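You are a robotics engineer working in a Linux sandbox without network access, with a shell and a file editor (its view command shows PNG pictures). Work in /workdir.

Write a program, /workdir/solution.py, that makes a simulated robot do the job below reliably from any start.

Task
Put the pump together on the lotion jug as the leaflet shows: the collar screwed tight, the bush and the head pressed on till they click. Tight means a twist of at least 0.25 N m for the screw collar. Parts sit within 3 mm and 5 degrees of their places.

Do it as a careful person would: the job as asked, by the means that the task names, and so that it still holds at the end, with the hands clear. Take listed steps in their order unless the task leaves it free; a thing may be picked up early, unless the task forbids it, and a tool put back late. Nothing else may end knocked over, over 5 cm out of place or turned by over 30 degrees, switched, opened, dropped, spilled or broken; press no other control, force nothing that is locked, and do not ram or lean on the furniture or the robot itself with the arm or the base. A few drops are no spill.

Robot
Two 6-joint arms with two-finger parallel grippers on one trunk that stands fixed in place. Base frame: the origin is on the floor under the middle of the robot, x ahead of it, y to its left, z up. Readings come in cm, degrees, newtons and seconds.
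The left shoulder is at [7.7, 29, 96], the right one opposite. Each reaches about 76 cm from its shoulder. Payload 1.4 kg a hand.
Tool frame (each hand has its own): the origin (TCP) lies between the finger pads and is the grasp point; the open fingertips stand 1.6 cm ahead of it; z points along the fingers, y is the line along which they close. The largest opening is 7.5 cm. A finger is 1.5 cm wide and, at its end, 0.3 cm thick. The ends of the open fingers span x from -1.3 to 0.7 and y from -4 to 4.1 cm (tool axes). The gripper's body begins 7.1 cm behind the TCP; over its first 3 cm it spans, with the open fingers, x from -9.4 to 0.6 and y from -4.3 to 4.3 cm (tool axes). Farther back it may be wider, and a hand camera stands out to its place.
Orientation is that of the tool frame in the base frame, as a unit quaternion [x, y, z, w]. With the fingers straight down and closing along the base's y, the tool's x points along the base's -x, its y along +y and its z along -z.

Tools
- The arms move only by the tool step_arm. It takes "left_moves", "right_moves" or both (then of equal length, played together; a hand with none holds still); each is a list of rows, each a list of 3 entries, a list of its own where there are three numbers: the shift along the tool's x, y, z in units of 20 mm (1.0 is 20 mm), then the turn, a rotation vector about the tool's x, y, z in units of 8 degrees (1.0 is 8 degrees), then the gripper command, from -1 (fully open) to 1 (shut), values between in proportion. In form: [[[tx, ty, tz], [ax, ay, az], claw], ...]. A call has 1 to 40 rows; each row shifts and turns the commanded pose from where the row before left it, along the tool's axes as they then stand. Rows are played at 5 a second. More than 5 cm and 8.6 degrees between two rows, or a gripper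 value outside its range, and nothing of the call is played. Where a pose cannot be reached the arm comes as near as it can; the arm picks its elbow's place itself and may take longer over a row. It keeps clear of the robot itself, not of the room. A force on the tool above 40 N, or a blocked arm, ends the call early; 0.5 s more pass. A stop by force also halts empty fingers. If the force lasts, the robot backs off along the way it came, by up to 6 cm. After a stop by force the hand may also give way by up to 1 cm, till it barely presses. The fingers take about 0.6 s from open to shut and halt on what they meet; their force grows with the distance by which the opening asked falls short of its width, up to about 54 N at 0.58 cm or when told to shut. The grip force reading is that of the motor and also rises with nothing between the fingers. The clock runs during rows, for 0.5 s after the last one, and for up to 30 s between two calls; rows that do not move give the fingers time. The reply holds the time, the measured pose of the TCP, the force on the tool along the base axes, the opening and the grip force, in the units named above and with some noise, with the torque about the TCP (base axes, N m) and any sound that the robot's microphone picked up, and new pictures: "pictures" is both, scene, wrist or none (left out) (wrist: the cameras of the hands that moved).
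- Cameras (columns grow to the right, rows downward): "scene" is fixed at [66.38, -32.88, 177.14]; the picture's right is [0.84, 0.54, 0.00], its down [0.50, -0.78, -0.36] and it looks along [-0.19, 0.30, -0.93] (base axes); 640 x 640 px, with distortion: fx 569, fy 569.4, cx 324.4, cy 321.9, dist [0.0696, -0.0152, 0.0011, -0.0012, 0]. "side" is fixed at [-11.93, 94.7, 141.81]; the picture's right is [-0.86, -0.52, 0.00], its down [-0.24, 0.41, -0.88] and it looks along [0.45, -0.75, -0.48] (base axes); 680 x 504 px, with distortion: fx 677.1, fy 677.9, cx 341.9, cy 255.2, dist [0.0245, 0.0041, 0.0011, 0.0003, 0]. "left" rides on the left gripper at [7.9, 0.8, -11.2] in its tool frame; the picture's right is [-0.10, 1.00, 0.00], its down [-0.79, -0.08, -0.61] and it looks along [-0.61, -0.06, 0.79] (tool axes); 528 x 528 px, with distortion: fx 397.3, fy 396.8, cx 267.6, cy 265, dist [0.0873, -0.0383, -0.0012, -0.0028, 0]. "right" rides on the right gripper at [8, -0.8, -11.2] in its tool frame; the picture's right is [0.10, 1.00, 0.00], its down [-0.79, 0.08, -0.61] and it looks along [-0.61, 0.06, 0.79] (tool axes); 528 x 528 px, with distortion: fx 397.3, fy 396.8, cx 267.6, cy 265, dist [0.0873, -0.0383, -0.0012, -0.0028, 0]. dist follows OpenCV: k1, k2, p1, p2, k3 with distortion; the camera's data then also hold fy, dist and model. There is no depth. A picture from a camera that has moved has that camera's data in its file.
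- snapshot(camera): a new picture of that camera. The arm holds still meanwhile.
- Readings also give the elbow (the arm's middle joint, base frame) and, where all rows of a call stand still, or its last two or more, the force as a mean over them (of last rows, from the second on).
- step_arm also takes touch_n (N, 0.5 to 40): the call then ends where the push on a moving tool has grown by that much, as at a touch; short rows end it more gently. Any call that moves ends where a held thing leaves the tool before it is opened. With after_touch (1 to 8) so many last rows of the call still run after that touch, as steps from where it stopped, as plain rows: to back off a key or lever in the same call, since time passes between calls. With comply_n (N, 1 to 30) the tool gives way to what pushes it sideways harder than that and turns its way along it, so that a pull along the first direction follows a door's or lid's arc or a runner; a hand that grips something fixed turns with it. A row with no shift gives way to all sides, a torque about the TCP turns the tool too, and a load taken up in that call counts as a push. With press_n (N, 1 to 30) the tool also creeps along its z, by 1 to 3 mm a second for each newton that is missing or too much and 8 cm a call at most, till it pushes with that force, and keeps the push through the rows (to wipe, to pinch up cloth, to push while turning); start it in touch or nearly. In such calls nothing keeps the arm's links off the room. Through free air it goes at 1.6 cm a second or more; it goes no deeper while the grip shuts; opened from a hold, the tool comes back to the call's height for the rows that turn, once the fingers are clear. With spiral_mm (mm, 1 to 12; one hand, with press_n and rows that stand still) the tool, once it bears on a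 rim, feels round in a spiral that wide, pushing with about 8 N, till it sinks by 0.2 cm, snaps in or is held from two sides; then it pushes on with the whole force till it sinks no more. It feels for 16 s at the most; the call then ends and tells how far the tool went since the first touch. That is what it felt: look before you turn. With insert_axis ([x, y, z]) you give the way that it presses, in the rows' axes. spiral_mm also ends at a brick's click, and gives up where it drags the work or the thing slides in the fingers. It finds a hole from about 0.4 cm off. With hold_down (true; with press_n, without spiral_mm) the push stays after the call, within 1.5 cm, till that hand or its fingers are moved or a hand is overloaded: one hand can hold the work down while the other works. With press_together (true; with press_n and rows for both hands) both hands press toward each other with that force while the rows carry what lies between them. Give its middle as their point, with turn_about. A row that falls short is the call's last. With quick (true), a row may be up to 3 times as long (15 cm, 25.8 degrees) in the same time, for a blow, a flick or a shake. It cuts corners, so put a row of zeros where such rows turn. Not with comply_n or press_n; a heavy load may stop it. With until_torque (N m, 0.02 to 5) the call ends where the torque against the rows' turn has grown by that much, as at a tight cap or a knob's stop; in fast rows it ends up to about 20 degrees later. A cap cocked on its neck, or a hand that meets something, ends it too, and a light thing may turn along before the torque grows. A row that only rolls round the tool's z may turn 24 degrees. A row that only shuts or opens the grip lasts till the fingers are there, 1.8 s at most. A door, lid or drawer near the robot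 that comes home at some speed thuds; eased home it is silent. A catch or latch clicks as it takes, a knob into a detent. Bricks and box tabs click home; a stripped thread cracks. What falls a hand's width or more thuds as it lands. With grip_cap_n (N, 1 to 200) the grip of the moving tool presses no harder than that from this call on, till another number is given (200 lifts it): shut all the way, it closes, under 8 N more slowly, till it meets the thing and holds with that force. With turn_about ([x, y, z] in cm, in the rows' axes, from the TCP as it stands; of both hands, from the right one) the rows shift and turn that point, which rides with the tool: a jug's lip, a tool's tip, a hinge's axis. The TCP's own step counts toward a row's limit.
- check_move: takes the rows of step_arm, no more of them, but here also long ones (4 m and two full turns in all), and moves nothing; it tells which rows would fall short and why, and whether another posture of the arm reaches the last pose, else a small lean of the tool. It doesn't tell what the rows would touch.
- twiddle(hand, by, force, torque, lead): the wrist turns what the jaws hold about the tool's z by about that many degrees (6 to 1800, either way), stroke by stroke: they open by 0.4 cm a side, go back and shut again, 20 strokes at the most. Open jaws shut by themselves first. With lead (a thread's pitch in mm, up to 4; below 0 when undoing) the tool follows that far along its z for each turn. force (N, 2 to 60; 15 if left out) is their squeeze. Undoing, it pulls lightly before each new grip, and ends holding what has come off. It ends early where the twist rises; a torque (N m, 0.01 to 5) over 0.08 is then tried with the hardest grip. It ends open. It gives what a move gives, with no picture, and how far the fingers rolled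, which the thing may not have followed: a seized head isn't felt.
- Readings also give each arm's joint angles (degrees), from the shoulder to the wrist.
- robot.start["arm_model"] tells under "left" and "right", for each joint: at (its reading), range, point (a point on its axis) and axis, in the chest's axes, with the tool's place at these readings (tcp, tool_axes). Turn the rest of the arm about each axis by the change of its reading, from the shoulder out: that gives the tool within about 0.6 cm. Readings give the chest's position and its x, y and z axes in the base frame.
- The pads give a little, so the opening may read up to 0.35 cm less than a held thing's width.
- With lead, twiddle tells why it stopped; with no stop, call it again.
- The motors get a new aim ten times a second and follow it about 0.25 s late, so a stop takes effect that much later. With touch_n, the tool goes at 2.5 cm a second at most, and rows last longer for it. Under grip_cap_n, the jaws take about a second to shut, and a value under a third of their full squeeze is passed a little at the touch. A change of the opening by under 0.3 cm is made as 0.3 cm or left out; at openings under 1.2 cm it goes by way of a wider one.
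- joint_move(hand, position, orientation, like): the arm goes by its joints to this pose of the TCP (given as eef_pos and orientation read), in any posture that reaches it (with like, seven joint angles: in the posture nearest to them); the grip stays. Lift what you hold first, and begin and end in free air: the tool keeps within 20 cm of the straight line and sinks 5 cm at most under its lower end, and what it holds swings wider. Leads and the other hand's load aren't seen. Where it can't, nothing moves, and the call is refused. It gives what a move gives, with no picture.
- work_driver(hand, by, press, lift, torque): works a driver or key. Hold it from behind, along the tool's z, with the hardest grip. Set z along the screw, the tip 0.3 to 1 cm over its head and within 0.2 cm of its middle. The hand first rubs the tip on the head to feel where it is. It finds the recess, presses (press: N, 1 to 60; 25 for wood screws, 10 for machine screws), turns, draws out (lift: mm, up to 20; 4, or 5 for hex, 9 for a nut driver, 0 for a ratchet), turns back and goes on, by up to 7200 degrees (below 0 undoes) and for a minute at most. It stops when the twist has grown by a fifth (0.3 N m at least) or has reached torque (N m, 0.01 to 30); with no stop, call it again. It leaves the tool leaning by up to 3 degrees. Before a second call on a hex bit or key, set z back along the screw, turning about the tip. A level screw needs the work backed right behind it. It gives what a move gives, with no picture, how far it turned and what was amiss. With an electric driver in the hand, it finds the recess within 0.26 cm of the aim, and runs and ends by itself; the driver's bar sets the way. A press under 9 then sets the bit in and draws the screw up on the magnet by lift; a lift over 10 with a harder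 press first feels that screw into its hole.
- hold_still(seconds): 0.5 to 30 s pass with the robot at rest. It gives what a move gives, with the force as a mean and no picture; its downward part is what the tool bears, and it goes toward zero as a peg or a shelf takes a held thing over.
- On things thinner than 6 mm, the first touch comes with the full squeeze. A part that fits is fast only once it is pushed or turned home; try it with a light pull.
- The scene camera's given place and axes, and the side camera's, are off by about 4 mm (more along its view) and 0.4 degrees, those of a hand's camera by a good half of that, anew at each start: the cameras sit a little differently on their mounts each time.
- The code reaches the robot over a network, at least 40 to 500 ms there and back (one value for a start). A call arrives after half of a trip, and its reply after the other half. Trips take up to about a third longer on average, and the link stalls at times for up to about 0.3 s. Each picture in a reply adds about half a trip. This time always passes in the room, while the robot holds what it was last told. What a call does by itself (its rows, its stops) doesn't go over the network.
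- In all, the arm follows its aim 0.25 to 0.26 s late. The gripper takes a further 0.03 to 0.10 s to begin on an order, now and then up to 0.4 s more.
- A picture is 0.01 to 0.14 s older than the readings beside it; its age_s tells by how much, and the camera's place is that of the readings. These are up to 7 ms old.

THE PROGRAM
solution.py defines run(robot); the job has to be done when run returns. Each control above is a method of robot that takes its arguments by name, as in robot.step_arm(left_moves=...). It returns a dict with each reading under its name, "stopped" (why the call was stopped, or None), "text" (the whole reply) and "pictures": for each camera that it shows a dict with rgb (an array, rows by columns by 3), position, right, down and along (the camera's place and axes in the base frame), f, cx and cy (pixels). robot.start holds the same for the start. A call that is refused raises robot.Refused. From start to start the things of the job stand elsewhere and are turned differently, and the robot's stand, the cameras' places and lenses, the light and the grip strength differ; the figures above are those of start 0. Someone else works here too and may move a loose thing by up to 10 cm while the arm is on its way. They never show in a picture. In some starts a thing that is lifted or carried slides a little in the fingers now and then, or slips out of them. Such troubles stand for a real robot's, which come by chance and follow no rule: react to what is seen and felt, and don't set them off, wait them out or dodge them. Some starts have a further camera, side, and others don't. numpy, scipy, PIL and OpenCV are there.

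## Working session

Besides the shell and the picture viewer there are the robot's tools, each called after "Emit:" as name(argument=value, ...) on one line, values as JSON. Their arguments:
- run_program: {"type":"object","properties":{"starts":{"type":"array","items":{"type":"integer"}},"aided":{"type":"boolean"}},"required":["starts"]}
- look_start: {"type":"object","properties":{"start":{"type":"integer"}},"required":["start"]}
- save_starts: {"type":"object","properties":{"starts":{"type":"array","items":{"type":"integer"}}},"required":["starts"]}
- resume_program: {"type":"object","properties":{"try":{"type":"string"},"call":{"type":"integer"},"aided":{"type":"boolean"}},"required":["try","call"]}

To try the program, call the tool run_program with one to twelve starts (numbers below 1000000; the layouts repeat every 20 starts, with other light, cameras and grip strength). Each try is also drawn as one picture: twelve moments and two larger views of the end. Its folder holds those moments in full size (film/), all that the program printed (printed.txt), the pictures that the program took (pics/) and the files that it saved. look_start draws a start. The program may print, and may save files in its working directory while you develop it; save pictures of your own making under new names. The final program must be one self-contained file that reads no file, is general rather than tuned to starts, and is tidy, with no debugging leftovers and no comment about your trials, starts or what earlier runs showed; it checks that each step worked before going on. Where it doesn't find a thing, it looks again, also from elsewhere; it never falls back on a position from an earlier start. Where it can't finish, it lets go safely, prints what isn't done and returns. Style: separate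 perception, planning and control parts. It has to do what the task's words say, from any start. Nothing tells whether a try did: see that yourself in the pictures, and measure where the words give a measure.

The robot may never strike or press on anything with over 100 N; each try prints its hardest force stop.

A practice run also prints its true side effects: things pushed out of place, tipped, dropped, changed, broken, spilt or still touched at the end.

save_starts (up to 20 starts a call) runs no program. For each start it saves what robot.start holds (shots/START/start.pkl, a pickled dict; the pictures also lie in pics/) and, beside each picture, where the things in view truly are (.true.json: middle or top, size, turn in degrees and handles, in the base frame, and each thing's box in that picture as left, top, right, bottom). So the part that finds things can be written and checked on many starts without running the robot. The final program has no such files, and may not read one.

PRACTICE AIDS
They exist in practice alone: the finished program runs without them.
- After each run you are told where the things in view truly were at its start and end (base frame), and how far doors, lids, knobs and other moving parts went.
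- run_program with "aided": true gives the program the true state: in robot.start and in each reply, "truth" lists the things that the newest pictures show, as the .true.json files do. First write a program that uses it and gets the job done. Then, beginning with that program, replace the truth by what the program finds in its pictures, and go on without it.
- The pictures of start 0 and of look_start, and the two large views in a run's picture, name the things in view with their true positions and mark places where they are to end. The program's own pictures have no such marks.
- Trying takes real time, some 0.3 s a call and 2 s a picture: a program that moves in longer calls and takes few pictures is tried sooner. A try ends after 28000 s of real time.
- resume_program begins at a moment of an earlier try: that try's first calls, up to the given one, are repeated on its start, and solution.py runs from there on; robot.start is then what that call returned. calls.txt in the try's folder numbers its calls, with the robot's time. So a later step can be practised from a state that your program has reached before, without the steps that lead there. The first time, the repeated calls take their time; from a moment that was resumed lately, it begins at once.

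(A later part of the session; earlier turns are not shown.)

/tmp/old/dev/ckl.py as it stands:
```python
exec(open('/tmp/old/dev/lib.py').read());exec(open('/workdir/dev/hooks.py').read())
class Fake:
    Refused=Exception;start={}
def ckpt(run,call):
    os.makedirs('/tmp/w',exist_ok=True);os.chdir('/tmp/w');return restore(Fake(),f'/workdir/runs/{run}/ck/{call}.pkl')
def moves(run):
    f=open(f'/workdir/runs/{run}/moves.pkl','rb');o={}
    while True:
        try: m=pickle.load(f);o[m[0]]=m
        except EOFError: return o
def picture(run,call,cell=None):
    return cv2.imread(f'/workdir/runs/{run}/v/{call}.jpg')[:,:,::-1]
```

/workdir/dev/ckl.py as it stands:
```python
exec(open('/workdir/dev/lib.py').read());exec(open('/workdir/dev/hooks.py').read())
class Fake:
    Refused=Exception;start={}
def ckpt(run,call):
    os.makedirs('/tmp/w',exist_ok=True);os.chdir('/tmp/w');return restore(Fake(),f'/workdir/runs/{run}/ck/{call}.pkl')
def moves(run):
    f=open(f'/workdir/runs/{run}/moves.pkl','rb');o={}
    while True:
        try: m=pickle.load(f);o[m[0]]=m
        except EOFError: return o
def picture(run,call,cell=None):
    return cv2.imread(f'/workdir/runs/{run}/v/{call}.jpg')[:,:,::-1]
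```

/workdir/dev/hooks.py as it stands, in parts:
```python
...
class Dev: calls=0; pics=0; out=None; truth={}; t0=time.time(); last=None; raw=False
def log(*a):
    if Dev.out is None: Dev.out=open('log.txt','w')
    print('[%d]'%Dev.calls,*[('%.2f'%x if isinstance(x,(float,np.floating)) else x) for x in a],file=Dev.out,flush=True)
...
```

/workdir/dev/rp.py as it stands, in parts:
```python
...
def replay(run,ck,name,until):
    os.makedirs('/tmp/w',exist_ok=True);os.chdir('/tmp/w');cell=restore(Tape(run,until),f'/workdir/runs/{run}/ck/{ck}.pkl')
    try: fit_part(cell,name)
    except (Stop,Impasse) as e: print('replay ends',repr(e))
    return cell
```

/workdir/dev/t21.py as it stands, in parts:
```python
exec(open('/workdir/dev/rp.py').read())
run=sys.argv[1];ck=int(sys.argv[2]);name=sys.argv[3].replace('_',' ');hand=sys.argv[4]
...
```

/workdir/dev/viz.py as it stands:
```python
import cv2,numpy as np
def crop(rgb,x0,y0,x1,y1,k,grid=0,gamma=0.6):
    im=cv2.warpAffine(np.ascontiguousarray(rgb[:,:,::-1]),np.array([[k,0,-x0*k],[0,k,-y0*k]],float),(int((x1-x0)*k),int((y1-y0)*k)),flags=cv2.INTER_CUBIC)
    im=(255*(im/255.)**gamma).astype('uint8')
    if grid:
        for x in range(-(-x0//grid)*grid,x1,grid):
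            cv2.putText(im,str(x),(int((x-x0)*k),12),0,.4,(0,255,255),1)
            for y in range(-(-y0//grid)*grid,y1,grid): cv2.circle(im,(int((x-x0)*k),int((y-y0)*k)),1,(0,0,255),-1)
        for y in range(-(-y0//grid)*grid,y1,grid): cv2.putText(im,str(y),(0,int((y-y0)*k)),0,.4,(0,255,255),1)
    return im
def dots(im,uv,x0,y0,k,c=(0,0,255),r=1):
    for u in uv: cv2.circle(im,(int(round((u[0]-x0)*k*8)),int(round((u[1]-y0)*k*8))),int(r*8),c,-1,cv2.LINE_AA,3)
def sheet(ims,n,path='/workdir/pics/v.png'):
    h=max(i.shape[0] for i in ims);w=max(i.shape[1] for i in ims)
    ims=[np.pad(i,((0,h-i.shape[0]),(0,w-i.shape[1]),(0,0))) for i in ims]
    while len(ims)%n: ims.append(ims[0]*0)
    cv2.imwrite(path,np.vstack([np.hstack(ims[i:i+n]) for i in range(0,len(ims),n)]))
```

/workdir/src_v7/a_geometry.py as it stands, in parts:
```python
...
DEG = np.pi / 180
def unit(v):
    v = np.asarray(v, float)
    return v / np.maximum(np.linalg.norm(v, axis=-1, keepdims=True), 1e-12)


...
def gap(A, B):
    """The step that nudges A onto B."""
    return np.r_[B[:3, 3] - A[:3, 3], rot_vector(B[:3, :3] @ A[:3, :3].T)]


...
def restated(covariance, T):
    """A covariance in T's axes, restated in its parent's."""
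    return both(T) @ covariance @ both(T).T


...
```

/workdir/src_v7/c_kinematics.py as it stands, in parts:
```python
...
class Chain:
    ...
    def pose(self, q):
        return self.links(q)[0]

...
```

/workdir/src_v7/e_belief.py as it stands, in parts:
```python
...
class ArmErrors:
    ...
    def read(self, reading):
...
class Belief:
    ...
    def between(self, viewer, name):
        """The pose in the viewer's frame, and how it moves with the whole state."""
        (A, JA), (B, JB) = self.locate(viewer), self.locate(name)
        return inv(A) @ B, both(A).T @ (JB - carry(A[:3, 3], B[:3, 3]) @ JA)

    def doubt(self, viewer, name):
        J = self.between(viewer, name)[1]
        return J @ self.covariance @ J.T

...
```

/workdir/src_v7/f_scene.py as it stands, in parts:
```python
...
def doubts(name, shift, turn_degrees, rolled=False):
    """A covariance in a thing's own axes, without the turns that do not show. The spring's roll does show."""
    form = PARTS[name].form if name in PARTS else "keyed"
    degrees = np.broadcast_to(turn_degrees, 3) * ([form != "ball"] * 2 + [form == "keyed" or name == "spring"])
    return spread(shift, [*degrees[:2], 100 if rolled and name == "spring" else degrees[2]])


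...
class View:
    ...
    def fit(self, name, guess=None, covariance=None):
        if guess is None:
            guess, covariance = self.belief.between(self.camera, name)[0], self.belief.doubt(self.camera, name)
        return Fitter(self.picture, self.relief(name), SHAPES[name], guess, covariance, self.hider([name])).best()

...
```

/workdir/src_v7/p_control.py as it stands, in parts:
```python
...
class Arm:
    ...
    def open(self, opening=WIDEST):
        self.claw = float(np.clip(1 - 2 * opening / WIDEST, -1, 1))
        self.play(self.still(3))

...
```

View /workdir/runs/044_start331/film.png

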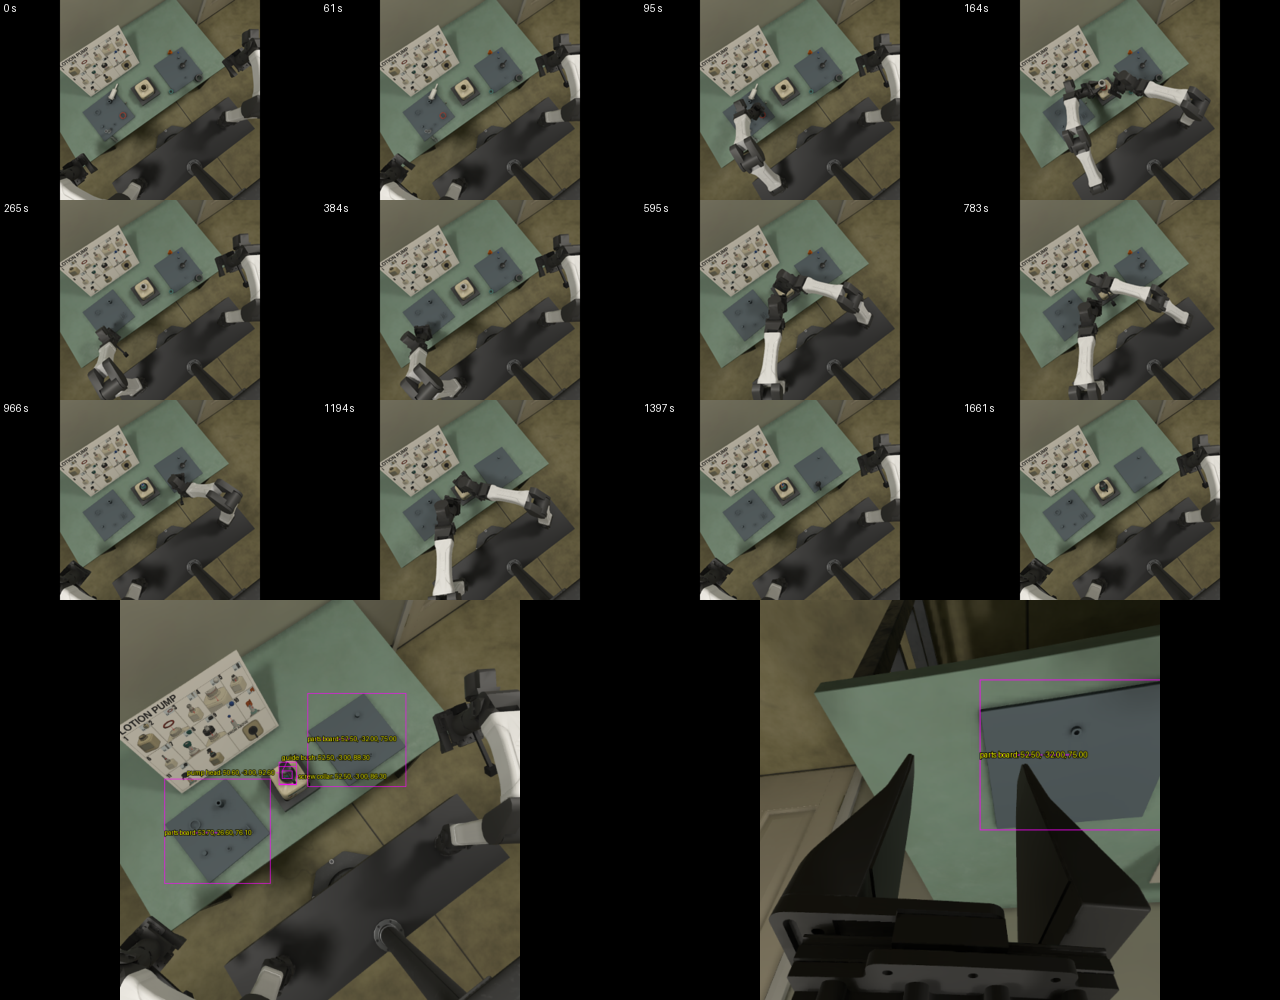

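```bash
cd /workdir; cat dev/show.py; sed -n '/^\[599\] head/,/^\[706\]/p' runs/044_start331/log.txt | grep -v CHECKP | cut -c1-190 | head -50
```

```text
# usage: show.py RUN [-k scale] [-b x0,y0,x1,y1] [-n cols] [-raw] calls...
import sys,glob,pickle;sys.path.insert(0,'/workdir/dev')
from viz import *
a=sys.argv[1:];run=glob.glob('/workdir/runs/*%s'%a.pop(0))[0] if not a[0].startswith('/') else a.pop(0)
k=1.3;b=(130,40,410,330);n=3;raw=False;ims=[]
while a:
    x=a.pop(0)
    if x=='-k': k=float(a.pop(0))
    elif x=='-b': b=tuple(map(int,a.pop(0).split(',')))
    elif x=='-n': n=int(a.pop(0))
    elif x=='-raw': raw=True
    elif x=='-dots': raw=False
    else:
        im=crop(cv2.imread(f'{run}/v/{x}.jpg')[:,:,::-1],*b,k);src,d=pickle.load(open(f'{run}/v/{x}.pkl','rb'))
        if not raw:
            for nm,(ok,uv) in d.items(): dots(im,uv,b[0],b[1],k,(0,255,0) if ok else (0,255,255) if ok is None else (0,0,255),0.5)
        cv2.putText(im,x+' '+src,(2,12),0,.45,(255,255,255),1);ims.append(im)
sheet(ims,min(n,len(ims)))
[599] head OnTable r 0.3 ->7/30 h0.0 w3.7
[602]   look right holder 0.91/1/148, right board 0.79/3/259, leaflet 0.55/2/59, leaflet 0.74/4/60, jug 0.74/0/34, head 0.48/0/320, head 0.48/0/320
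[604]   look right holder 0.78/1/125, right board 0.80/7/287, leaflet 0.83/3/49, jug? 0.61/0/21, head 0.48/0/320, head 0.49/0/320
[608]   look right holder 0.84/0/130, right board 0.83/3/320, leaflet 0.70/2/83, jug? 0.66/0/20, head? 0.18/10/320, head? 0.16/4/320
[608] head OnJug r 2.6 11/4>12/40 h0.0 w3.8
[612]   look right holder 0.64/0/95, right board 0.89/6/285, head? 0.13/1/301, head? 0.13/1/301
[612]   found head [ 43.62 -24.78  75.44] tilt 0 support 0.54
[612] SETBACK head the head does not lie as it seemed to
[614] head OnJug l 1.9 -43/50>-48/50 h0.0 w3.8
[619]   look left right board 0.71/9/320, head? 0.11/2/258, head? 0.14/10/253
[621]   look left right board 0.58/6/320, right board 0.62/1/320, head? 0.14/1/252, head? 0.13/4/254
[621] SETBACK head the head cannot be made out
[627]   look right holder 0.61/1/154, right board 0.75/14/320, jug? 0.73/0/31
[627]   found head [ 43.55 -25.06  76.58] tilt 14 support 0.69
[627] head OnJug l 2.7 -46/53>-48/40 h0.0 w3.8
[632]   look left right board 0.73/10/320, head? 0.67/39/289, head? 0.76/41/289
[634]   look left right board 0.60/3/320, head? 0.30/19/290, head? 0.69/38/289
[634] SETBACK head the head cannot be made out
[641]   look right holder 0.51/2/158, right board 0.78/10/320, leaflet? 0.84/2/12, jug? 0.55/0/59
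[641]   found head [ 44.12 -25.03  75.44] tilt 19 support 0.67
[641] head OnJug l 5.5 -34/57>-33/40 h0.0 w3.8
[646]   look left right board 0.69/7/320, head? 0.14/5/232, head? 0.26/15/239
[648]   look left right board 0.67/5/320, head? 0.21/9/245, head? 0.29/14/224
[648] SETBACK head the head cannot be made out
[655]   look right holder 0.54/1/152, right board 0.78/12/320, jug? 0.44/0/40
[655]   found head [ 43.54 -25.19  76.55] tilt 13 support 0.68
[655] head OnJug r 3.3 40/50>42/40 h0.0 w3.8
[658]   look right holder 0.80/1/320, left board 0.73/0/320, right board 0.64/4/306, leaflet 0.48/6/131, leaflet 0.58/7/140, jug 0.72/1/167, bush? 0.26/0/10, collar 0.53/0/105, head? 0.49/25
[660]   look right holder 0.80/2/320, left board 0.77/0/218, right board 0.66/2/283, leaflet? 0.40/2/119, leaflet? 0.51/5/119, jug 0.52/1/142, jug 0.57/2/142, collar? 0.27/0/54, head? 0.60/3
[660] SETBACK head the head cannot be made out
[665]   look right holder 0.49/0/156, right board 0.77/10/320, leaflet? 0.88/2/11, jug? 0.63/0/41
[669]   look right holder? 0.44/0/159, right board 0.77/2/320, leaflet? 0.90/2/12, jug? 0.49/0/69
[672]   look right holder 0.53/1/171, right board 0.79/2/320, jug 0.60/0/40
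[672]   found head [ 44.12 -24.92  75.52] tilt 16 support 0.65
[672] head OnJug l 5.2 -18/56>-18/40 h0.0 w3.8
[677]   look left right board 0.71/3/320, leaflet 0.51/8/182, leaflet 0.57/4/181, head? 0.20/6/261, head? 0.42/27/249
[679]   look left right board 0.73/5/320, leaflet? 0.40/3/169, leaflet? 0.48/8/171, head? 0.15/8/262, head? 0.21/5/258
[679] SETBACK head the head cannot be made out
[686]   look right holder 0.53/1/156, right board 0.77/9/320, leaflet? 0.81/1/11, jug? 0.43/0/48
[686]   found head [ 44.07 -25.04  75.53] tilt 21 support 0.65
[686] head OnJug r 6.6 23/50>27/30 h0.0 w3.8
[689]   look right holder 0.79/0/255, left board? 0.84/1/35, right board 0.62/6/320, leaflet 0.51/5/195, leaflet 0.71/22/192, jug? 0.39/2/57, head? 0.15/1/246, head? 0.41/26/220
[691]   look right holder 0.74/1/189, right board 0.59/3/320, right board 0.62/1/320, leaflet 0.56/4/177, leaflet 0.58/3/177, head? 0.10/1/239, head? 0.17/3/231
[691] SETBACK head the head cannot be made out
[696]   look right holder 0.57/0/152, right board 0.79/11/320, leaflet? 0.66/1/12, jug? 0.56/0/36
[696]   found head [ 43.6  -25.18  76.69] tilt 26 support 0.84
[696] head OnJug l 6.3 -48/57>-48/40 h0.0 w3.8
[701]   look left right board 0.67/3/320, head 0.68/7/291
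[703]   look left right board 0.66/2/320, head 0.61/5/292
[705]   look left right board 0.66/4/320, head 0.61/3/299
```

```bash
cd /workdir; python dev/show.py 044_start331 -n 4 -k 1.15 -b 120,20,400,300 524 594 602 604 612 619 696 703; python - <<'E'
import cv2,numpy as np
im=cv2.imread('/workdir/pics/v.png');cv2.imwrite('/workdir/pics/v.png',np.clip(255*(im/255.)**.55,0,255).astype('u1'))
E
```

```text
(no output)
```

View /workdir/pics/v.png

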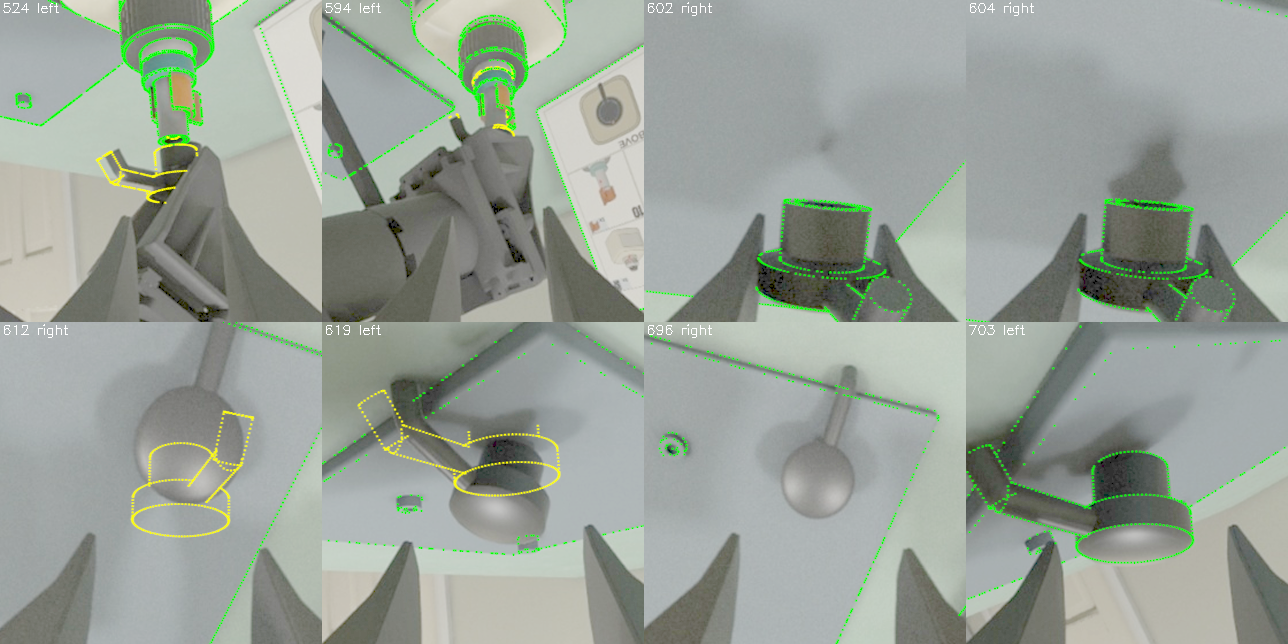

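```bash
cd /workdir; sed -n '/^\[504\] head/,/^\[556\]/p' runs/044_start331/log.txt | grep -v CHECKP | sed -E 's/(holder|left board|right board|leaflet|gasket|barrel|bush|collar|blue ball)[?!]? [0-9./]+,? ?//g' | cut -c1-150; python dev/show.py 044_start331 -n 3 -k 2.6 -b 200,90,360,250 508 523 524; python - <<'E'
import cv2,numpy as np
im=cv2.imread('/workdir/pics/v.png');cv2.imwrite('/workdir/pics/v.png',np.clip(255*(im/255.)**.55,0,255).astype('u1'))
E
```

```text
[504] head OnJug r 0.3 ->13/40 h0.0 w3.8
[507]   look right jug? 0.86/0/30, piston 0.84/1/109, clip 0.70/1/219, head 0.55/0/289, head 0.55/0/289
[508]   look left jug 0.69/4/191, piston 0.60/1/109, clip 0.79/1/142, head? 0.13/0/197
[511]   look right jug 0.84/3/60, piston 0.71/0/69, clip 0.71/1/234, head 0.51/0/289, head 0.51/0/288
[512]   look left jug 0.70/2/187, piston 0.52/0/85, clip 0.76/0/142, head? 0.15/1/193
[512] miss [0.15 0.06 0.  ] turn 0.32 height -0.14
[515]   look right jug 0.84/2/58, piston 0.68/0/78, clip 0.75/1/233, head 0.52/0/288, head 0.52/0/288
[516]   look left jug 0.70/3/185, piston 0.53/0/90, clip 0.77/0/141, head? 0.14/1/192
[516] miss [ 0.12 -0.05  0.  ] turn 0.33 height -0.08
[519]   look right jug 0.85/2/57, piston 0.66/0/81, clip 0.74/0/235, head 0.53/0/289, head 0.53/0/288
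[520]   look left jug 0.71/2/185, piston 0.54/0/94, clip 0.77/0/142, head? 0.13/1/192
[520] miss [ 0.13 -0.04  0.  ] turn 0.56 height -0.01
[523]   look right jug 0.79/1/52, piston 0.70/0/95, clip 0.69/0/234, head 0.52/0/288, head 0.53/0/288
[524]   look left jug 0.72/2/185, piston 0.54/0/105, clip 0.79/0/140, head? 0.14/1/193
[524] miss [-0.04 -0.02  0.  ] turn 0.27 height 0.06
[525] down 0 [-0.55 -0.25  0.  ] 1.31 probe 0.45 lean 0.30
[527]   look right jug 0.83/0/39, piston 0.72/0/124, clip 0.65/1/241, head 0.51/8/286, head 0.55/0/287
[528]   look left jug 0.73/4/184, piston 0.65/0/109, clip 0.71/1/141, head? 0.12/1/198
[530] down 1 [-0.07  0.13  0.  ] 1.14 probe 0.45 lean 0.42
[532]   look right jug? 0.72/0/16, piston 0.75/1/111, clip 0.66/1/243, head 0.45/10/284, head 0.59/1/281
[533]   look left jug 0.73/3/184, piston 0.62/1/109, clip 0.74/0/129, head? 0.74/28/192
[535] down 2 [-0.85 -0.22  0.  ] 1.21 probe 0.45 lean 0.69
[537]   look right piston 0.63/0/114, clip 0.68/1/241, head 0.55/4/283, head 0.56/0/283
[538]   look left jug 0.69/2/185, piston 0.63/1/109, clip 0.76/1/144, head? 0.75/27/188
[540] down 3 [-0.57 -0.18  0.  ] 1.20 probe 0.45 lean 0.81
[542]   look right piston 0.57/0/128, clip 0.68/0/244, head 0.49/5/274, head 0.56/0/272
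[543]   look left jug 0.71/2/183, piston 0.66/0/109, clip 0.77/1/147, head 0.71/23/184
[545] down 4 [-0.51  0.07  0.  ] 1.20 probe 0.45 lean 0.98
[547]   look right piston 0.66/1/112, clip 0.68/1/245, head 0.57/15/287, head 0.58/0/297
[548]   look left jug 0.67/2/182, piston 0.61/1/109, clip 0.75/1/142, head 0.76/11/175
[550] down 5 [-0.43 -0.12  0.  ] 1.11 probe 0.45 lean 1.19
[552]   look right piston 0.56/2/129, clip 0.67/0/242, head 0.51/27/299, head 0.64/1/296
[553]   look left jug 0.68/1/183, piston 0.67/1/108, clip 0.74/0/134, head 0.56/19/174
[555] down 6 [-0.55  0.11  0.  ] 1.08 probe 0.45 lean 1.23
[556]   look right piston 0.68/1/52, clip 0.68/1/231, head 0.54/17/293, head 0.61/1/292
```

View /workdir/pics/v.png

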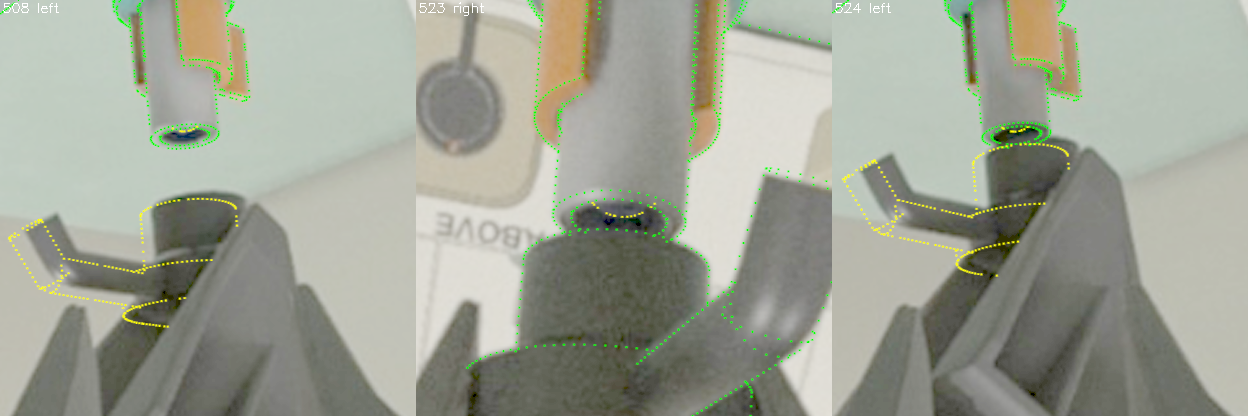

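```bash
cd /workdir; cat src/e_belief.py; sed -n '/^class Fitter/,$p' src/d_view.py
```

```text
# ======================================================================================
# Perception 2: one Kalman filter over the arms' errors, the cameras and all things
# ======================================================================================

class ArmErrors:
    """How a tool's true pose differs from its reading.

    The values are: the base's shift (3) and turn (3), the joints' offsets (6), the sag of elbow and
    wrist and the sway's gain (3), the links' lengths (3), and the joints' present play (6).
    """

    PLAY = np.array([0.15, 0.08, 0.07, 0.12, 0.08, 0.08]) * DEG
    SIGMA = np.r_[0.7, 0.5, 0.3, np.array([0.4, 0.5, 0.6, 0.05, 0.5, 0.2, 2.3, 2.3, 2.3, 0.2, 0.35, 0.15]) * DEG,
                  0.09, 0.09, 0.09, PLAY]
    USUAL = np.r_[0, 0, 0, np.array([0, -0.9, 0, 0, 0.7, 0, 0, 0, 0, 0.1, 0.75, -0.27]) * DEG, np.zeros(9)]

    def __init__(self, chain, reading):
        self.chain, self.values = chain, self.USUAL.copy()
        self.read(reading)

    def read(self, reading):
        self.reading, self.q = reading, self.chain.solve(reading)[0]
        tool, points, axes = self.chain.links(self.q)
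        palm = apply(tool, [-3, 0, -9])
        loads = [0.8 * (points[3] - points[2]) / 2 + 0.5 * (points[4] - points[2]) + 0.6 * (palm - points[2]),
                 0.5 * (points[4] - points[3]) + 0.6 * (palm - points[3])]
        self.loading = np.zeros((6, 3))
        self.loading[[2, 3, 4], [0, 1, 2]] = [*(np.cross(loads, -UP) @ axes[2] / 20), self.q[4] - np.pi / 2]
        self.lengths = unit(np.diff(points[1:5], axis=0)).T

    def base(self):
        return nudge(frame(self.chain.base), self.values[:6]) @ frame(-self.chain.base)

    def offsets(self):
        return self.values[6:12] + self.loading @ self.values[12:15] + self.values[18:]

    def locate(self):
        """The true pose, and how it moves with the values."""
        q = self.q + self.offsets()
        pose = self.base() @ self.chain.pose(q) @ inv(self.chain.pose(self.q)) @ self.reading
        pose[:3, 3] += self.lengths @ self.values[15:18]
        J = self.chain.jacobian(q)
        stretch = np.vstack([self.lengths, np.zeros((3, 3))])
        return pose, np.hstack([carry(self.chain.base, pose[:3, 3]), J, J @ self.loading, stretch, J])

    def pose_at(self, q):
        return self.base() @ self.chain.pose(q + self.offsets())

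    def solve(self, poses):
        """Joint readings at which the tool truly has these poses, and the angle left to a limit."""
        return self.chain.solve(inv(self.base()) @ poses, self.offsets())


class Belief:
    """Poses, each relative to a parent (None is the base), with one covariance over all their steps."""

    def __init__(self):
        self.arms, self.poses, self.parents, self.slots = {}, {}, {}, {}
        self.covariance = np.zeros((0, 0))

    def _reset(self, name, block):
        if name not in self.slots:
            self.slots[name] = slice(len(self.covariance), len(self.covariance) + len(block))
            self.covariance = np.pad(self.covariance, (0, len(block)))
        slot = self.slots[name]
        self.covariance[slot] = self.covariance[:, slot] = 0
        self.covariance[slot, slot] = block

    def add_arm(self, hand, arm):
        self.arms[hand] = arm
        self._reset(hand, np.diag(arm.SIGMA ** 2))

    def put(self, name, pose, covariance, parent=None):
        """Starts afresh with a pose; the covariance is in the thing's own axes."""
        self.poses[name], self.parents[name] = pose, parent
        self._reset(name, restated(covariance, pose))

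    def forget(self, name):
        self.poses.pop(name, None)
        self.parents.pop(name, None)

    def loosen(self, name, covariance):
        """Allows for the thing having moved; the covariance is in its own axes."""
        self.covariance[self.slots[name], self.slots[name]] += restated(covariance, self.poses[name])

    def distrust(self, hand):
        """Allows for what was learnt about an arm being wrong."""
        self.covariance[self.slots[hand], self.slots[hand]] += np.diag(ArmErrors.SIGMA ** 2)

    def saved(self):
        return dict(self.poses), self.covariance.copy(), {hand: arm.values.copy() for hand, arm in self.arms.items()}

    def restore(self, saved):
        self.poses, self.covariance = dict(saved[0]), saved[1].copy()
        for hand, values in saved[2].items():
            self.arms[hand].values = values.copy()

    def arm_moved(self, hand, travel):
        """Once the arm has moved, each joint rests anywhere in its play."""
        arm, slot = self.arms[hand], self.slots[hand]
        kept, play = np.exp(-(travel + 0.15 * travel.max()) / (3 * arm.PLAY)), np.arange(slot.stop - 6, slot.stop)
        arm.values[-6:] *= kept
        self.covariance[play] *= kept[:, None]
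        self.covariance[:, play] *= kept
        self.covariance[play, play] += (1 - kept ** 2) * arm.PLAY ** 2

    def locate(self, name):
        """The pose in the base frame, and how it moves with the whole state."""
        J = np.zeros((6, len(self.covariance)))
        if name is None:
            return np.eye(4), J
        if name in self.arms:
            pose, J[:, self.slots[name]] = self.arms[name].locate()
            return pose, J
        parent, J = self.locate(self.parents[name])
        pose = parent @ self.poses[name]
        J = carry(parent[:3, 3], pose[:3, 3]) @ J
        J[:, self.slots[name]] += both(parent)
        return pose, J

    def pose(self, name):
        return self.locate(name)[0]

    def between(self, viewer, name):
        """The pose in the viewer's frame, and how it moves with the whole state."""
        (A, JA), (B, JB) = self.locate(viewer), self.locate(name)
        return inv(A) @ B, both(A).T @ (JB - carry(A[:3, 3], B[:3, 3]) @ JA)

    def doubt(self, viewer, name):
        J = self.between(viewer, name)[1]
        return J @ self.covariance @ J.T

    def attach(self, name, parent):
        """From now on the thing moves with this parent."""
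        pose, J = self.between(parent, name)
        change = np.eye(len(self.covariance))
        change[self.slots[name]] = J
        self.covariance = change @ self.covariance @ change.T
        self.poses[name], self.parents[name] = pose, parent

    def correct(self, J, misses, noise):
        reach = self.covariance @ J.T
        gain = np.linalg.solve(J @ reach + noise, reach.T).T
        step = gain @ misses
        self.covariance -= gain @ reach.T
        self.covariance = (self.covariance + self.covariance.T) / 2
        for hand, arm in self.arms.items():
            arm.values += step[self.slots[hand]]
        for name, pose in self.poses.items():
            self.poses[name] = nudge(pose, step[self.slots[name]])

    def constrain(self, viewer, name, rule, sigma):
        """Takes in that rule(pose in the viewer's frame) is zero, within sigma."""
        pose, J = self.between(viewer, name)
        value = np.atleast_1d(rule(pose))
        slopes = np.array([(np.atleast_1d(rule(nudge(pose, step))) - value) / 1e-4 for step in np.eye(6) * 1e-4])
        self.correct(slopes.T @ J, -value, np.diag(np.broadcast_to(sigma, value.shape) ** 2))

    def absorb(self, camera, name, fit, nuisance):
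        """Takes in a fit; the nuisance is the covariance of the errors that it cannot know of."""
        pose, J = self.between(camera, name)
        sizes, axes = np.linalg.eigh(fit.information * 0.3)
        sizes, axes = sizes[sizes > 1], axes[:, sizes > 1]
        H = (axes * np.sqrt(sizes)).T
        misses = H @ gap(pose, fit.pose) + axes.T @ fit.pull * 0.3 / np.sqrt(sizes)
        self.correct(H @ J, misses, np.eye(len(H)) + H @ nuisance @ H.T)
class Fitter:
    """Fits one shape to one picture, given a guess of its pose and that guess's covariance."""

    def __init__(self, picture, relief, shape, guess, covariance, hidden):
        self.picture, self.relief, self.shape, self.hidden = picture, relief, shape, hidden
        self.guess, self.covariance = guess, covariance + 1e-10 * np.eye(6)

    def outline(self, pose):
        return Outline(self.picture, self.shape, pose, self.hidden)

    def best(self, tries=3):
        outline = self.outline(self.guess)
        if len(outline) < 8:
            return Fit(self.guess)
        fits = [self.settle(start, reach) for start, reach in self.starts(outline, tries)]
        return max(fits, key=lambda fit: fit.support - 0.004 * fit.surprise)

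    def starts(self, outline, tries):
        """Promising poses, from a random search over what the covariance allows."""
        pixels, normals, flow = (a[:110] for a in outline.seen_at(self.guess))
        weights = outline.weights[:110] / outline.weights[:110].sum()
        root = np.linalg.cholesky(self.covariance)
        sway = np.einsum("ni,nij->nj", normals, flow) @ root
        _, sizes, modes = np.linalg.svd(sway / np.sqrt(len(sway)), full_matrices=False)
        if sizes[0] < 1.2:
            return [(self.guess, 3)]
        sizes, modes = sizes[sizes > 0.4], modes[sizes > 0.4]
        moves = (flow @ root @ modes.T).reshape(-1, len(modes)).T.astype(np.float32)
        layer, random = direction_bin(normals), np.random.default_rng(0)
        count = int(np.clip(500 * np.prod(np.maximum(sizes / 6, 1)), 900, 8000))
        draws = np.vstack([np.zeros(len(modes)), random.normal(size=(count, len(modes))) * 1.4])
        for blur in [b for b in (8, 4, 2) if b < 0.6 * sizes[0]] + [1]:
            spots = pixels + (draws.astype(np.float32) @ moves).reshape(len(draws), -1, 2)
            spots = np.clip(spots + 0.5, 0, self.picture.size - 1).astype(np.int32)
            score = self.relief.near_line(blur)[layer, spots[..., 1], spots[..., 0]] @ weights / 255
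            ranked = draws[np.argsort(0.004 * np.sum(draws ** 2, 1) - score)]
            leaders = distinct(ranked[:150], sizes, 1.5 * blur + 1, 10)
            jitter = random.normal(size=(len(leaders), 70, len(modes))) * np.minimum(0.6 * blur / sizes, 0.7)
            jitter[:, 0] = 0
            draws = (leaders[:, None] + jitter).reshape(-1, len(modes))
        return [(nudge(self.guess, root @ modes.T @ draw), 4) for draw in leaders[:tries]]

    def settle(self, pose, reach):
        """Robust least squares between the outline and the nearest clear edges."""
        stiffness = np.linalg.inv(self.covariance)
        fit = Fit(pose)
        for stage, width in enumerate((reach / 2, 1.0, 0.7)):
            if stage < 2:
                outline = self.outline(pose)
            if len(outline) < 8:
                return fit
            pixels, normals, flow = outline.seen_at(pose)
            offsets, worth = self.relief.peaks(pixels, normals, int(np.ceil(2 * width)) + 1)
            worth = worth * self.picture.holds(pixels)[:, None]
            J = np.einsum("ni,nij->nj", normals, flow)
            rows, prior, step = np.arange(len(J)), gap(pose, self.guess), np.zeros(6)
            for _ in range(5):
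                match = worth / (1 + ((offsets - (J @ step)[:, None]) / width) ** 2) ** 2
                nearest = match.argmax(1)
                weights = match[rows, nearest] * outline.weights / (1.2 * width) ** 2
                information, pull = (J.T * weights) @ J, (J.T * weights) @ offsets[rows, nearest]
                step = np.linalg.solve(information + stiffness, pull + stiffness @ prior)
            pose = nudge(pose, step)
        misses = offsets - (J @ step)[:, None]
        hits = (np.minimum(1, 1.5 * worth) * np.exp(-(misses / 1.2) ** 4)).max(1)
        off = gap(self.guess, pose)
        return Fit(pose, float(np.average(hits, weights=outline.weights)), len(outline), outline.share_seen,
                   outline.share_framed, float(off @ stiffness @ off), information, pull - information @ step)


def distinct(ranked, scales, apart, most):
    """The first rows that lie apart from all those before them."""
    chosen, free = [], np.ones(len(ranked), bool)
    while free.any() and len(chosen) < most:
        chosen.append(ranked[free.argmax()])
        free &= np.linalg.norm((ranked - chosen[-1]) * scales, axis=1) > apart
    return np.array(chosen)
```

```bash
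cd /workdir; cat > /tmp/t3.py <<'E'
exec(open('/workdir/dev/rp.py').read())
run='044_start331'
views={}
_o=observe
def observe(cell,hand):
    v,seen=_o(cell,hand);views[hand]=v
    if Dev.calls in (507,508,523,524):
        s=cell.scene;print('call',Dev.calls,hand,'cam at',v.pose[:3,3].round(1))
        for n in ('head','piston','clip','collar','bush','jug'):
            g=s.belief.between(v.camera,n)[0];d=s.belief.doubt(v.camera,n)
            f=v.fit(n,g,d+restated(doubts(n,.35,2),g))
            e=gap(v.pose@g,v.pose@f.pose)
            los=unit(g[:3,3])
            print('   ',n,'sd',np.sqrt(np.diag(d))[:3].round(2),'free fit: sup %.2f n %d'%(f.support,f.count),'shift',e[:3].round(2),'turn',(e[3:]/DEG).round(1),'along los %.2f'%((f.pose-g)[:3,3]@los))
    return v,seen
cell=replay(run,504,'head',524)
print(cell.scene.belief.poses['head'].round(2),cell.scene.openings)
E
OMP_NUM_THREADS=1 python /tmp/t3.py
```

```text
call 507 right cam at [ 39.8  -7.1 100. ]
    head sd [0.01 0.01 0.05] free fit: sup 0.55 n 291 shift [-0. -0.  0.] turn [ 0.  0. -0.] along los -0.00
    piston sd [0.02 0.02 0.05] free fit: sup 0.81 n 115 shift [ 0.08  0.   -0.06] turn [-0.6  0.7  0. ] along los 0.10
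    clip sd [0.01 0.02 0.04] free fit: sup 0.78 n 161 shift [ 0.03  0.01 -0.03] turn [-0.3  1.  -0.1] along los 0.05
    collar sd [0.01 0.02 0.04] free fit: sup 0.84 n 115 shift [ 0.09  0.03 -0.06] turn [ 0.1 -0.5 -0. ] along los 0.11
    bush sd [0.01 0.03 0.04] free fit: sup 0.65 n 243 shift [ 0.11  0.02 -0.08] turn [-0.4 -1.2 -0. ] along los 0.14
    jug sd [0.02 0.02 0.04] free fit: sup 0.87 n 31 shift [0.06 0.07 0.08] turn [-0.6  0.6 -1.1] along los -0.00
call 508 left cam at [ 34.2  16.5 102.2]
    head sd [0.05 0.04 0.05] free fit: sup 0.73 n 192 shift [ 0.34  0.1  -0.21] turn [-1.5  0.4 -0.5] along los 0.20
    piston sd [0.02 0.02 0.05] free fit: sup 0.72 n 104 shift [ 0.07 -0.1  -0.13] turn [ 2.   2.5 -0. ] along los 0.16
    clip sd [0.01 0.02 0.04] free fit: sup 0.81 n 154 shift [ 0.14 -0.14 -0.1 ] turn [-0.3 -0.8  0.2] along los 0.23
    collar sd [0.01 0.02 0.04] free fit: sup 0.80 n 317 shift [ 0.03 -0.03 -0.05] turn [ 0.   0.2 -0. ] along los 0.06
    bush sd [0.02 0.03 0.04] free fit: sup 0.80 n 154 shift [ 0.16 -0.18 -0.16] turn [0.4 0.1 0. ] along los 0.29
    jug sd [0.01 0.02 0.04] free fit: sup 0.72 n 186 shift [ 0.06 -0.08 -0.06] turn [-0.8 -0.6 -0.5] along los 0.12
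call 523 right cam at [40.1 -7.  98.6]
    head sd [0.01 0.01 0.04] free fit: sup 0.53 n 287 shift [ 0.  0. -0.] turn [-0.1 -0.   0. ] along los 0.00
    piston sd [0.02 0.02 0.03] free fit: sup 0.69 n 109 shift [ 0.19 -0.03 -0.12] turn [-1.7  0.4  0. ] along los 0.21
    clip sd [0.01 0.02 0.03] free fit: sup 0.79 n 177 shift [ 0.04  0.01 -0.03] turn [-0.3  0.8  0.2] along los 0.05
    collar sd [0.01 0.02 0.03] free fit: sup 0.79 n 212 shift [-0.04 -0.01  0.03] turn [ 0.1 -0.1 -0. ] along los -0.05
    bush sd [0.01 0.02 0.03] free fit: sup 0.68 n 265 shift [ 0.12  0.03 -0.1 ] turn [-0.2 -0.3 -0. ] along los 0.16
    jug sd [0.01 0.02 0.03] free fit: sup 0.90 n 52 shift [ 0.23  0.13 -0.19] turn [ 0.  -0.3 -0.8] along los 0.32
call 524 left cam at [ 34.3  16.5 102.2]
    head sd [0.04 0.03 0.04] free fit: sup 0.72 n 190 shift [ 0.31  0.18 -0.19] turn [-1.3  0.2 -0.6] along los 0.13
    piston sd [0.02 0.02 0.03] free fit: sup 0.61 n 107 shift [ 0.1  -0.13 -0.16] turn [ 0.5  0.9 -0. ] along los 0.22
    clip sd [0.01 0.02 0.03] free fit: sup 0.78 n 151 shift [ 0.19 -0.21 -0.13] turn [-0.1 -0.4  0.2] along los 0.31
    collar sd [0.01 0.02 0.03] free fit: sup 0.78 n 320 shift [ 0.    0.01 -0.01] turn [-0.1  0.3 -0. ] along los -0.00
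    bush sd [0.01 0.02 0.03] free fit: sup 0.82 n 148 shift [ 0.13 -0.16 -0.14] turn [0.7 0.5 0. ] along los 0.24
    jug sd [0.01 0.02 0.03] free fit: sup 0.74 n 182 shift [ 0.06 -0.07 -0.05] turn [-0.8 -0.6 -0.4] along los 0.11
replay ends Stop(525)
[[ 0.74  0.19 -0.65  0.52]
 [ 0.25 -0.97 -0.01 -0.03]
 [-0.63 -0.15 -0.76  0.25]
 [ 0.    0.    0.    1.  ]] {'left': 2.77, 'right': 3.66}
```

```bash
cd /workdir; cat > dev/onlook.py <<'E'
# per part: what the onlooker made of the held part in the last look before the first descent, and how the descent went
import re,glob,sys,collections
S=collections.defaultdict(list)
for p in sorted(sum([glob.glob('/workdir/runs/%s_*'%a) for a in sys.argv[1:]],[])):
    L=open(p+'/log.txt').read()
    for m in re.finditer(r'CHECKPOINT before put_on (\D+) (\d+) real(.*?)CHECKPOINT',L,re.S):
        name,body=m[1],m[3];lines=body.split('\n');ix=[i for i,l in enumerate(lines) if ' miss ' in l and 'rests' not in l]
        if not ix: continue
        l=lines[ix[-1]-1];h=lines[ix[-1]-2]
        f=re.findall(name+r'([?!]?) ([0-9.]+)/(\d+)/(\d+)',l);g=re.findall(name+r'([?!]?) ([0-9.]+)/(\d+)/(\d+)',h)
        downs=len(re.findall(r'\] down \d',body))
        S[name].append((p.split('/')[-1][:3]+':'+p[-3:]+':'+m[2],f[-1] if f else ('-',0,0,0),g[-1] if g else None,downs,'SETBACK' in body))
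for n,v in S.items():
    ok=[x for x in v if x[1][0]==''];bad=[x for x in v if x[1][0] in '?!' and x[1][0] and int(x[1][3])>=30];blind=[x for x in v if x not in ok and x not in bad]
    r=lambda xs:'%d (pecked %d, setback %d)'%(len(xs),sum(x[3]>1 for x in xs),sum(x[4] for x in xs))
    print(n,'seen',r(ok),'| unseen',r(blind),'| rejected',r(bad))
    print('    ',' '.join('%s %s/%s/%s d%d;'%(x[0],*x[1][1:],x[3]) for x in bad))
E
python dev/onlook.py 034 039 042 044
```

```text
gasket seen 46 (pecked 0, setback 0) | unseen 0 (pecked 0, setback 0) | rejected 1 (pecked 0, setback 0)
     034:275:43 0.37/5/179 d0;
barrel seen 48 (pecked 19, setback 8) | unseen 0 (pecked 0, setback 0) | rejected 3 (pecked 2, setback 0)
     039:290:54 0.37/2/320 d2; 042:301:56 0.32/8/320 d1; 044:323:79 0.38/2/320 d2;
steel ball seen 37 (pecked 0, setback 0) | unseen 10 (pecked 0, setback 0) | rejected 0 (pecked 0, setback 0)
     
spring seen 31 (pecked 1, setback 1) | unseen 0 (pecked 0, setback 0) | rejected 18 (pecked 5, setback 3)
     034:269:142 0.33/0/320 d1; 034:271:129 0.36/1/320 d1; 034:272:177 0.33/2/320 d6; 034:272:236 0.10/0/320 d0; 034:275:271 0.29/1/320 d2; 039:282:117 0.25/3/320 d2; 039:284:107 0.37/1/320 d1; 039:289:134 0.40/2/320 d1; 039:290:137 0.26/0/320 d1; 039:297:120 0.32/5/320 d1; 042:306:190 0.35/2/320 d2; 042:307:122 0.27/2/320 d3; 044:324:111 0.36/0/320 d1; 044:329:138 0.39/1/320 d1; 044:330:133 0.38/5/313 d1; 044:331:138 0.25/1/320 d1; 044:333:131 0.31/3/320 d1; 044:334:179 0.38/5/239 d1;
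piston seen 47 (pecked 0, setback 0) | unseen 0 (pecked 0, setback 0) | rejected 0 (pecked 0, setback 0)
     
bush seen 47 (pecked 0, setback 0) | unseen 0 (pecked 0, setback 0) | rejected 0 (pecked 0, setback 0)
     
collar seen 47 (pecked 1, setback 0) | unseen 0 (pecked 0, setback 0) | rejected 0 (pecked 0, setback 0)
     
blue ball seen 13 (pecked 0, setback 0) | unseen 33 (pecked 0, setback 0) | rejected 0 (pecked 0, setback 0)
     
clip seen 48 (pecked 9, setback 3) | unseen 0 (pecked 0, setback 0) | rejected 0 (pecked 0, setback 0)
     
head seen 39 (pecked 1, setback 1) | unseen 1 (pecked 0, setback 1) | rejected 8 (pecked 5, setback 2)
     034:268:472 0.08/0/142 d2; 034:279:431 0.15/1/151 d1; 039:282:564 0.66/0/41 d3; 039:291:536 0.14/1/200 d2; 039:294:439 0.59/2/36 d1; 042:308:501 0.11/0/142 d2; 044:328:474 0.09/0/138 d0; 044:331:504 0.14/1/193 d7;
```

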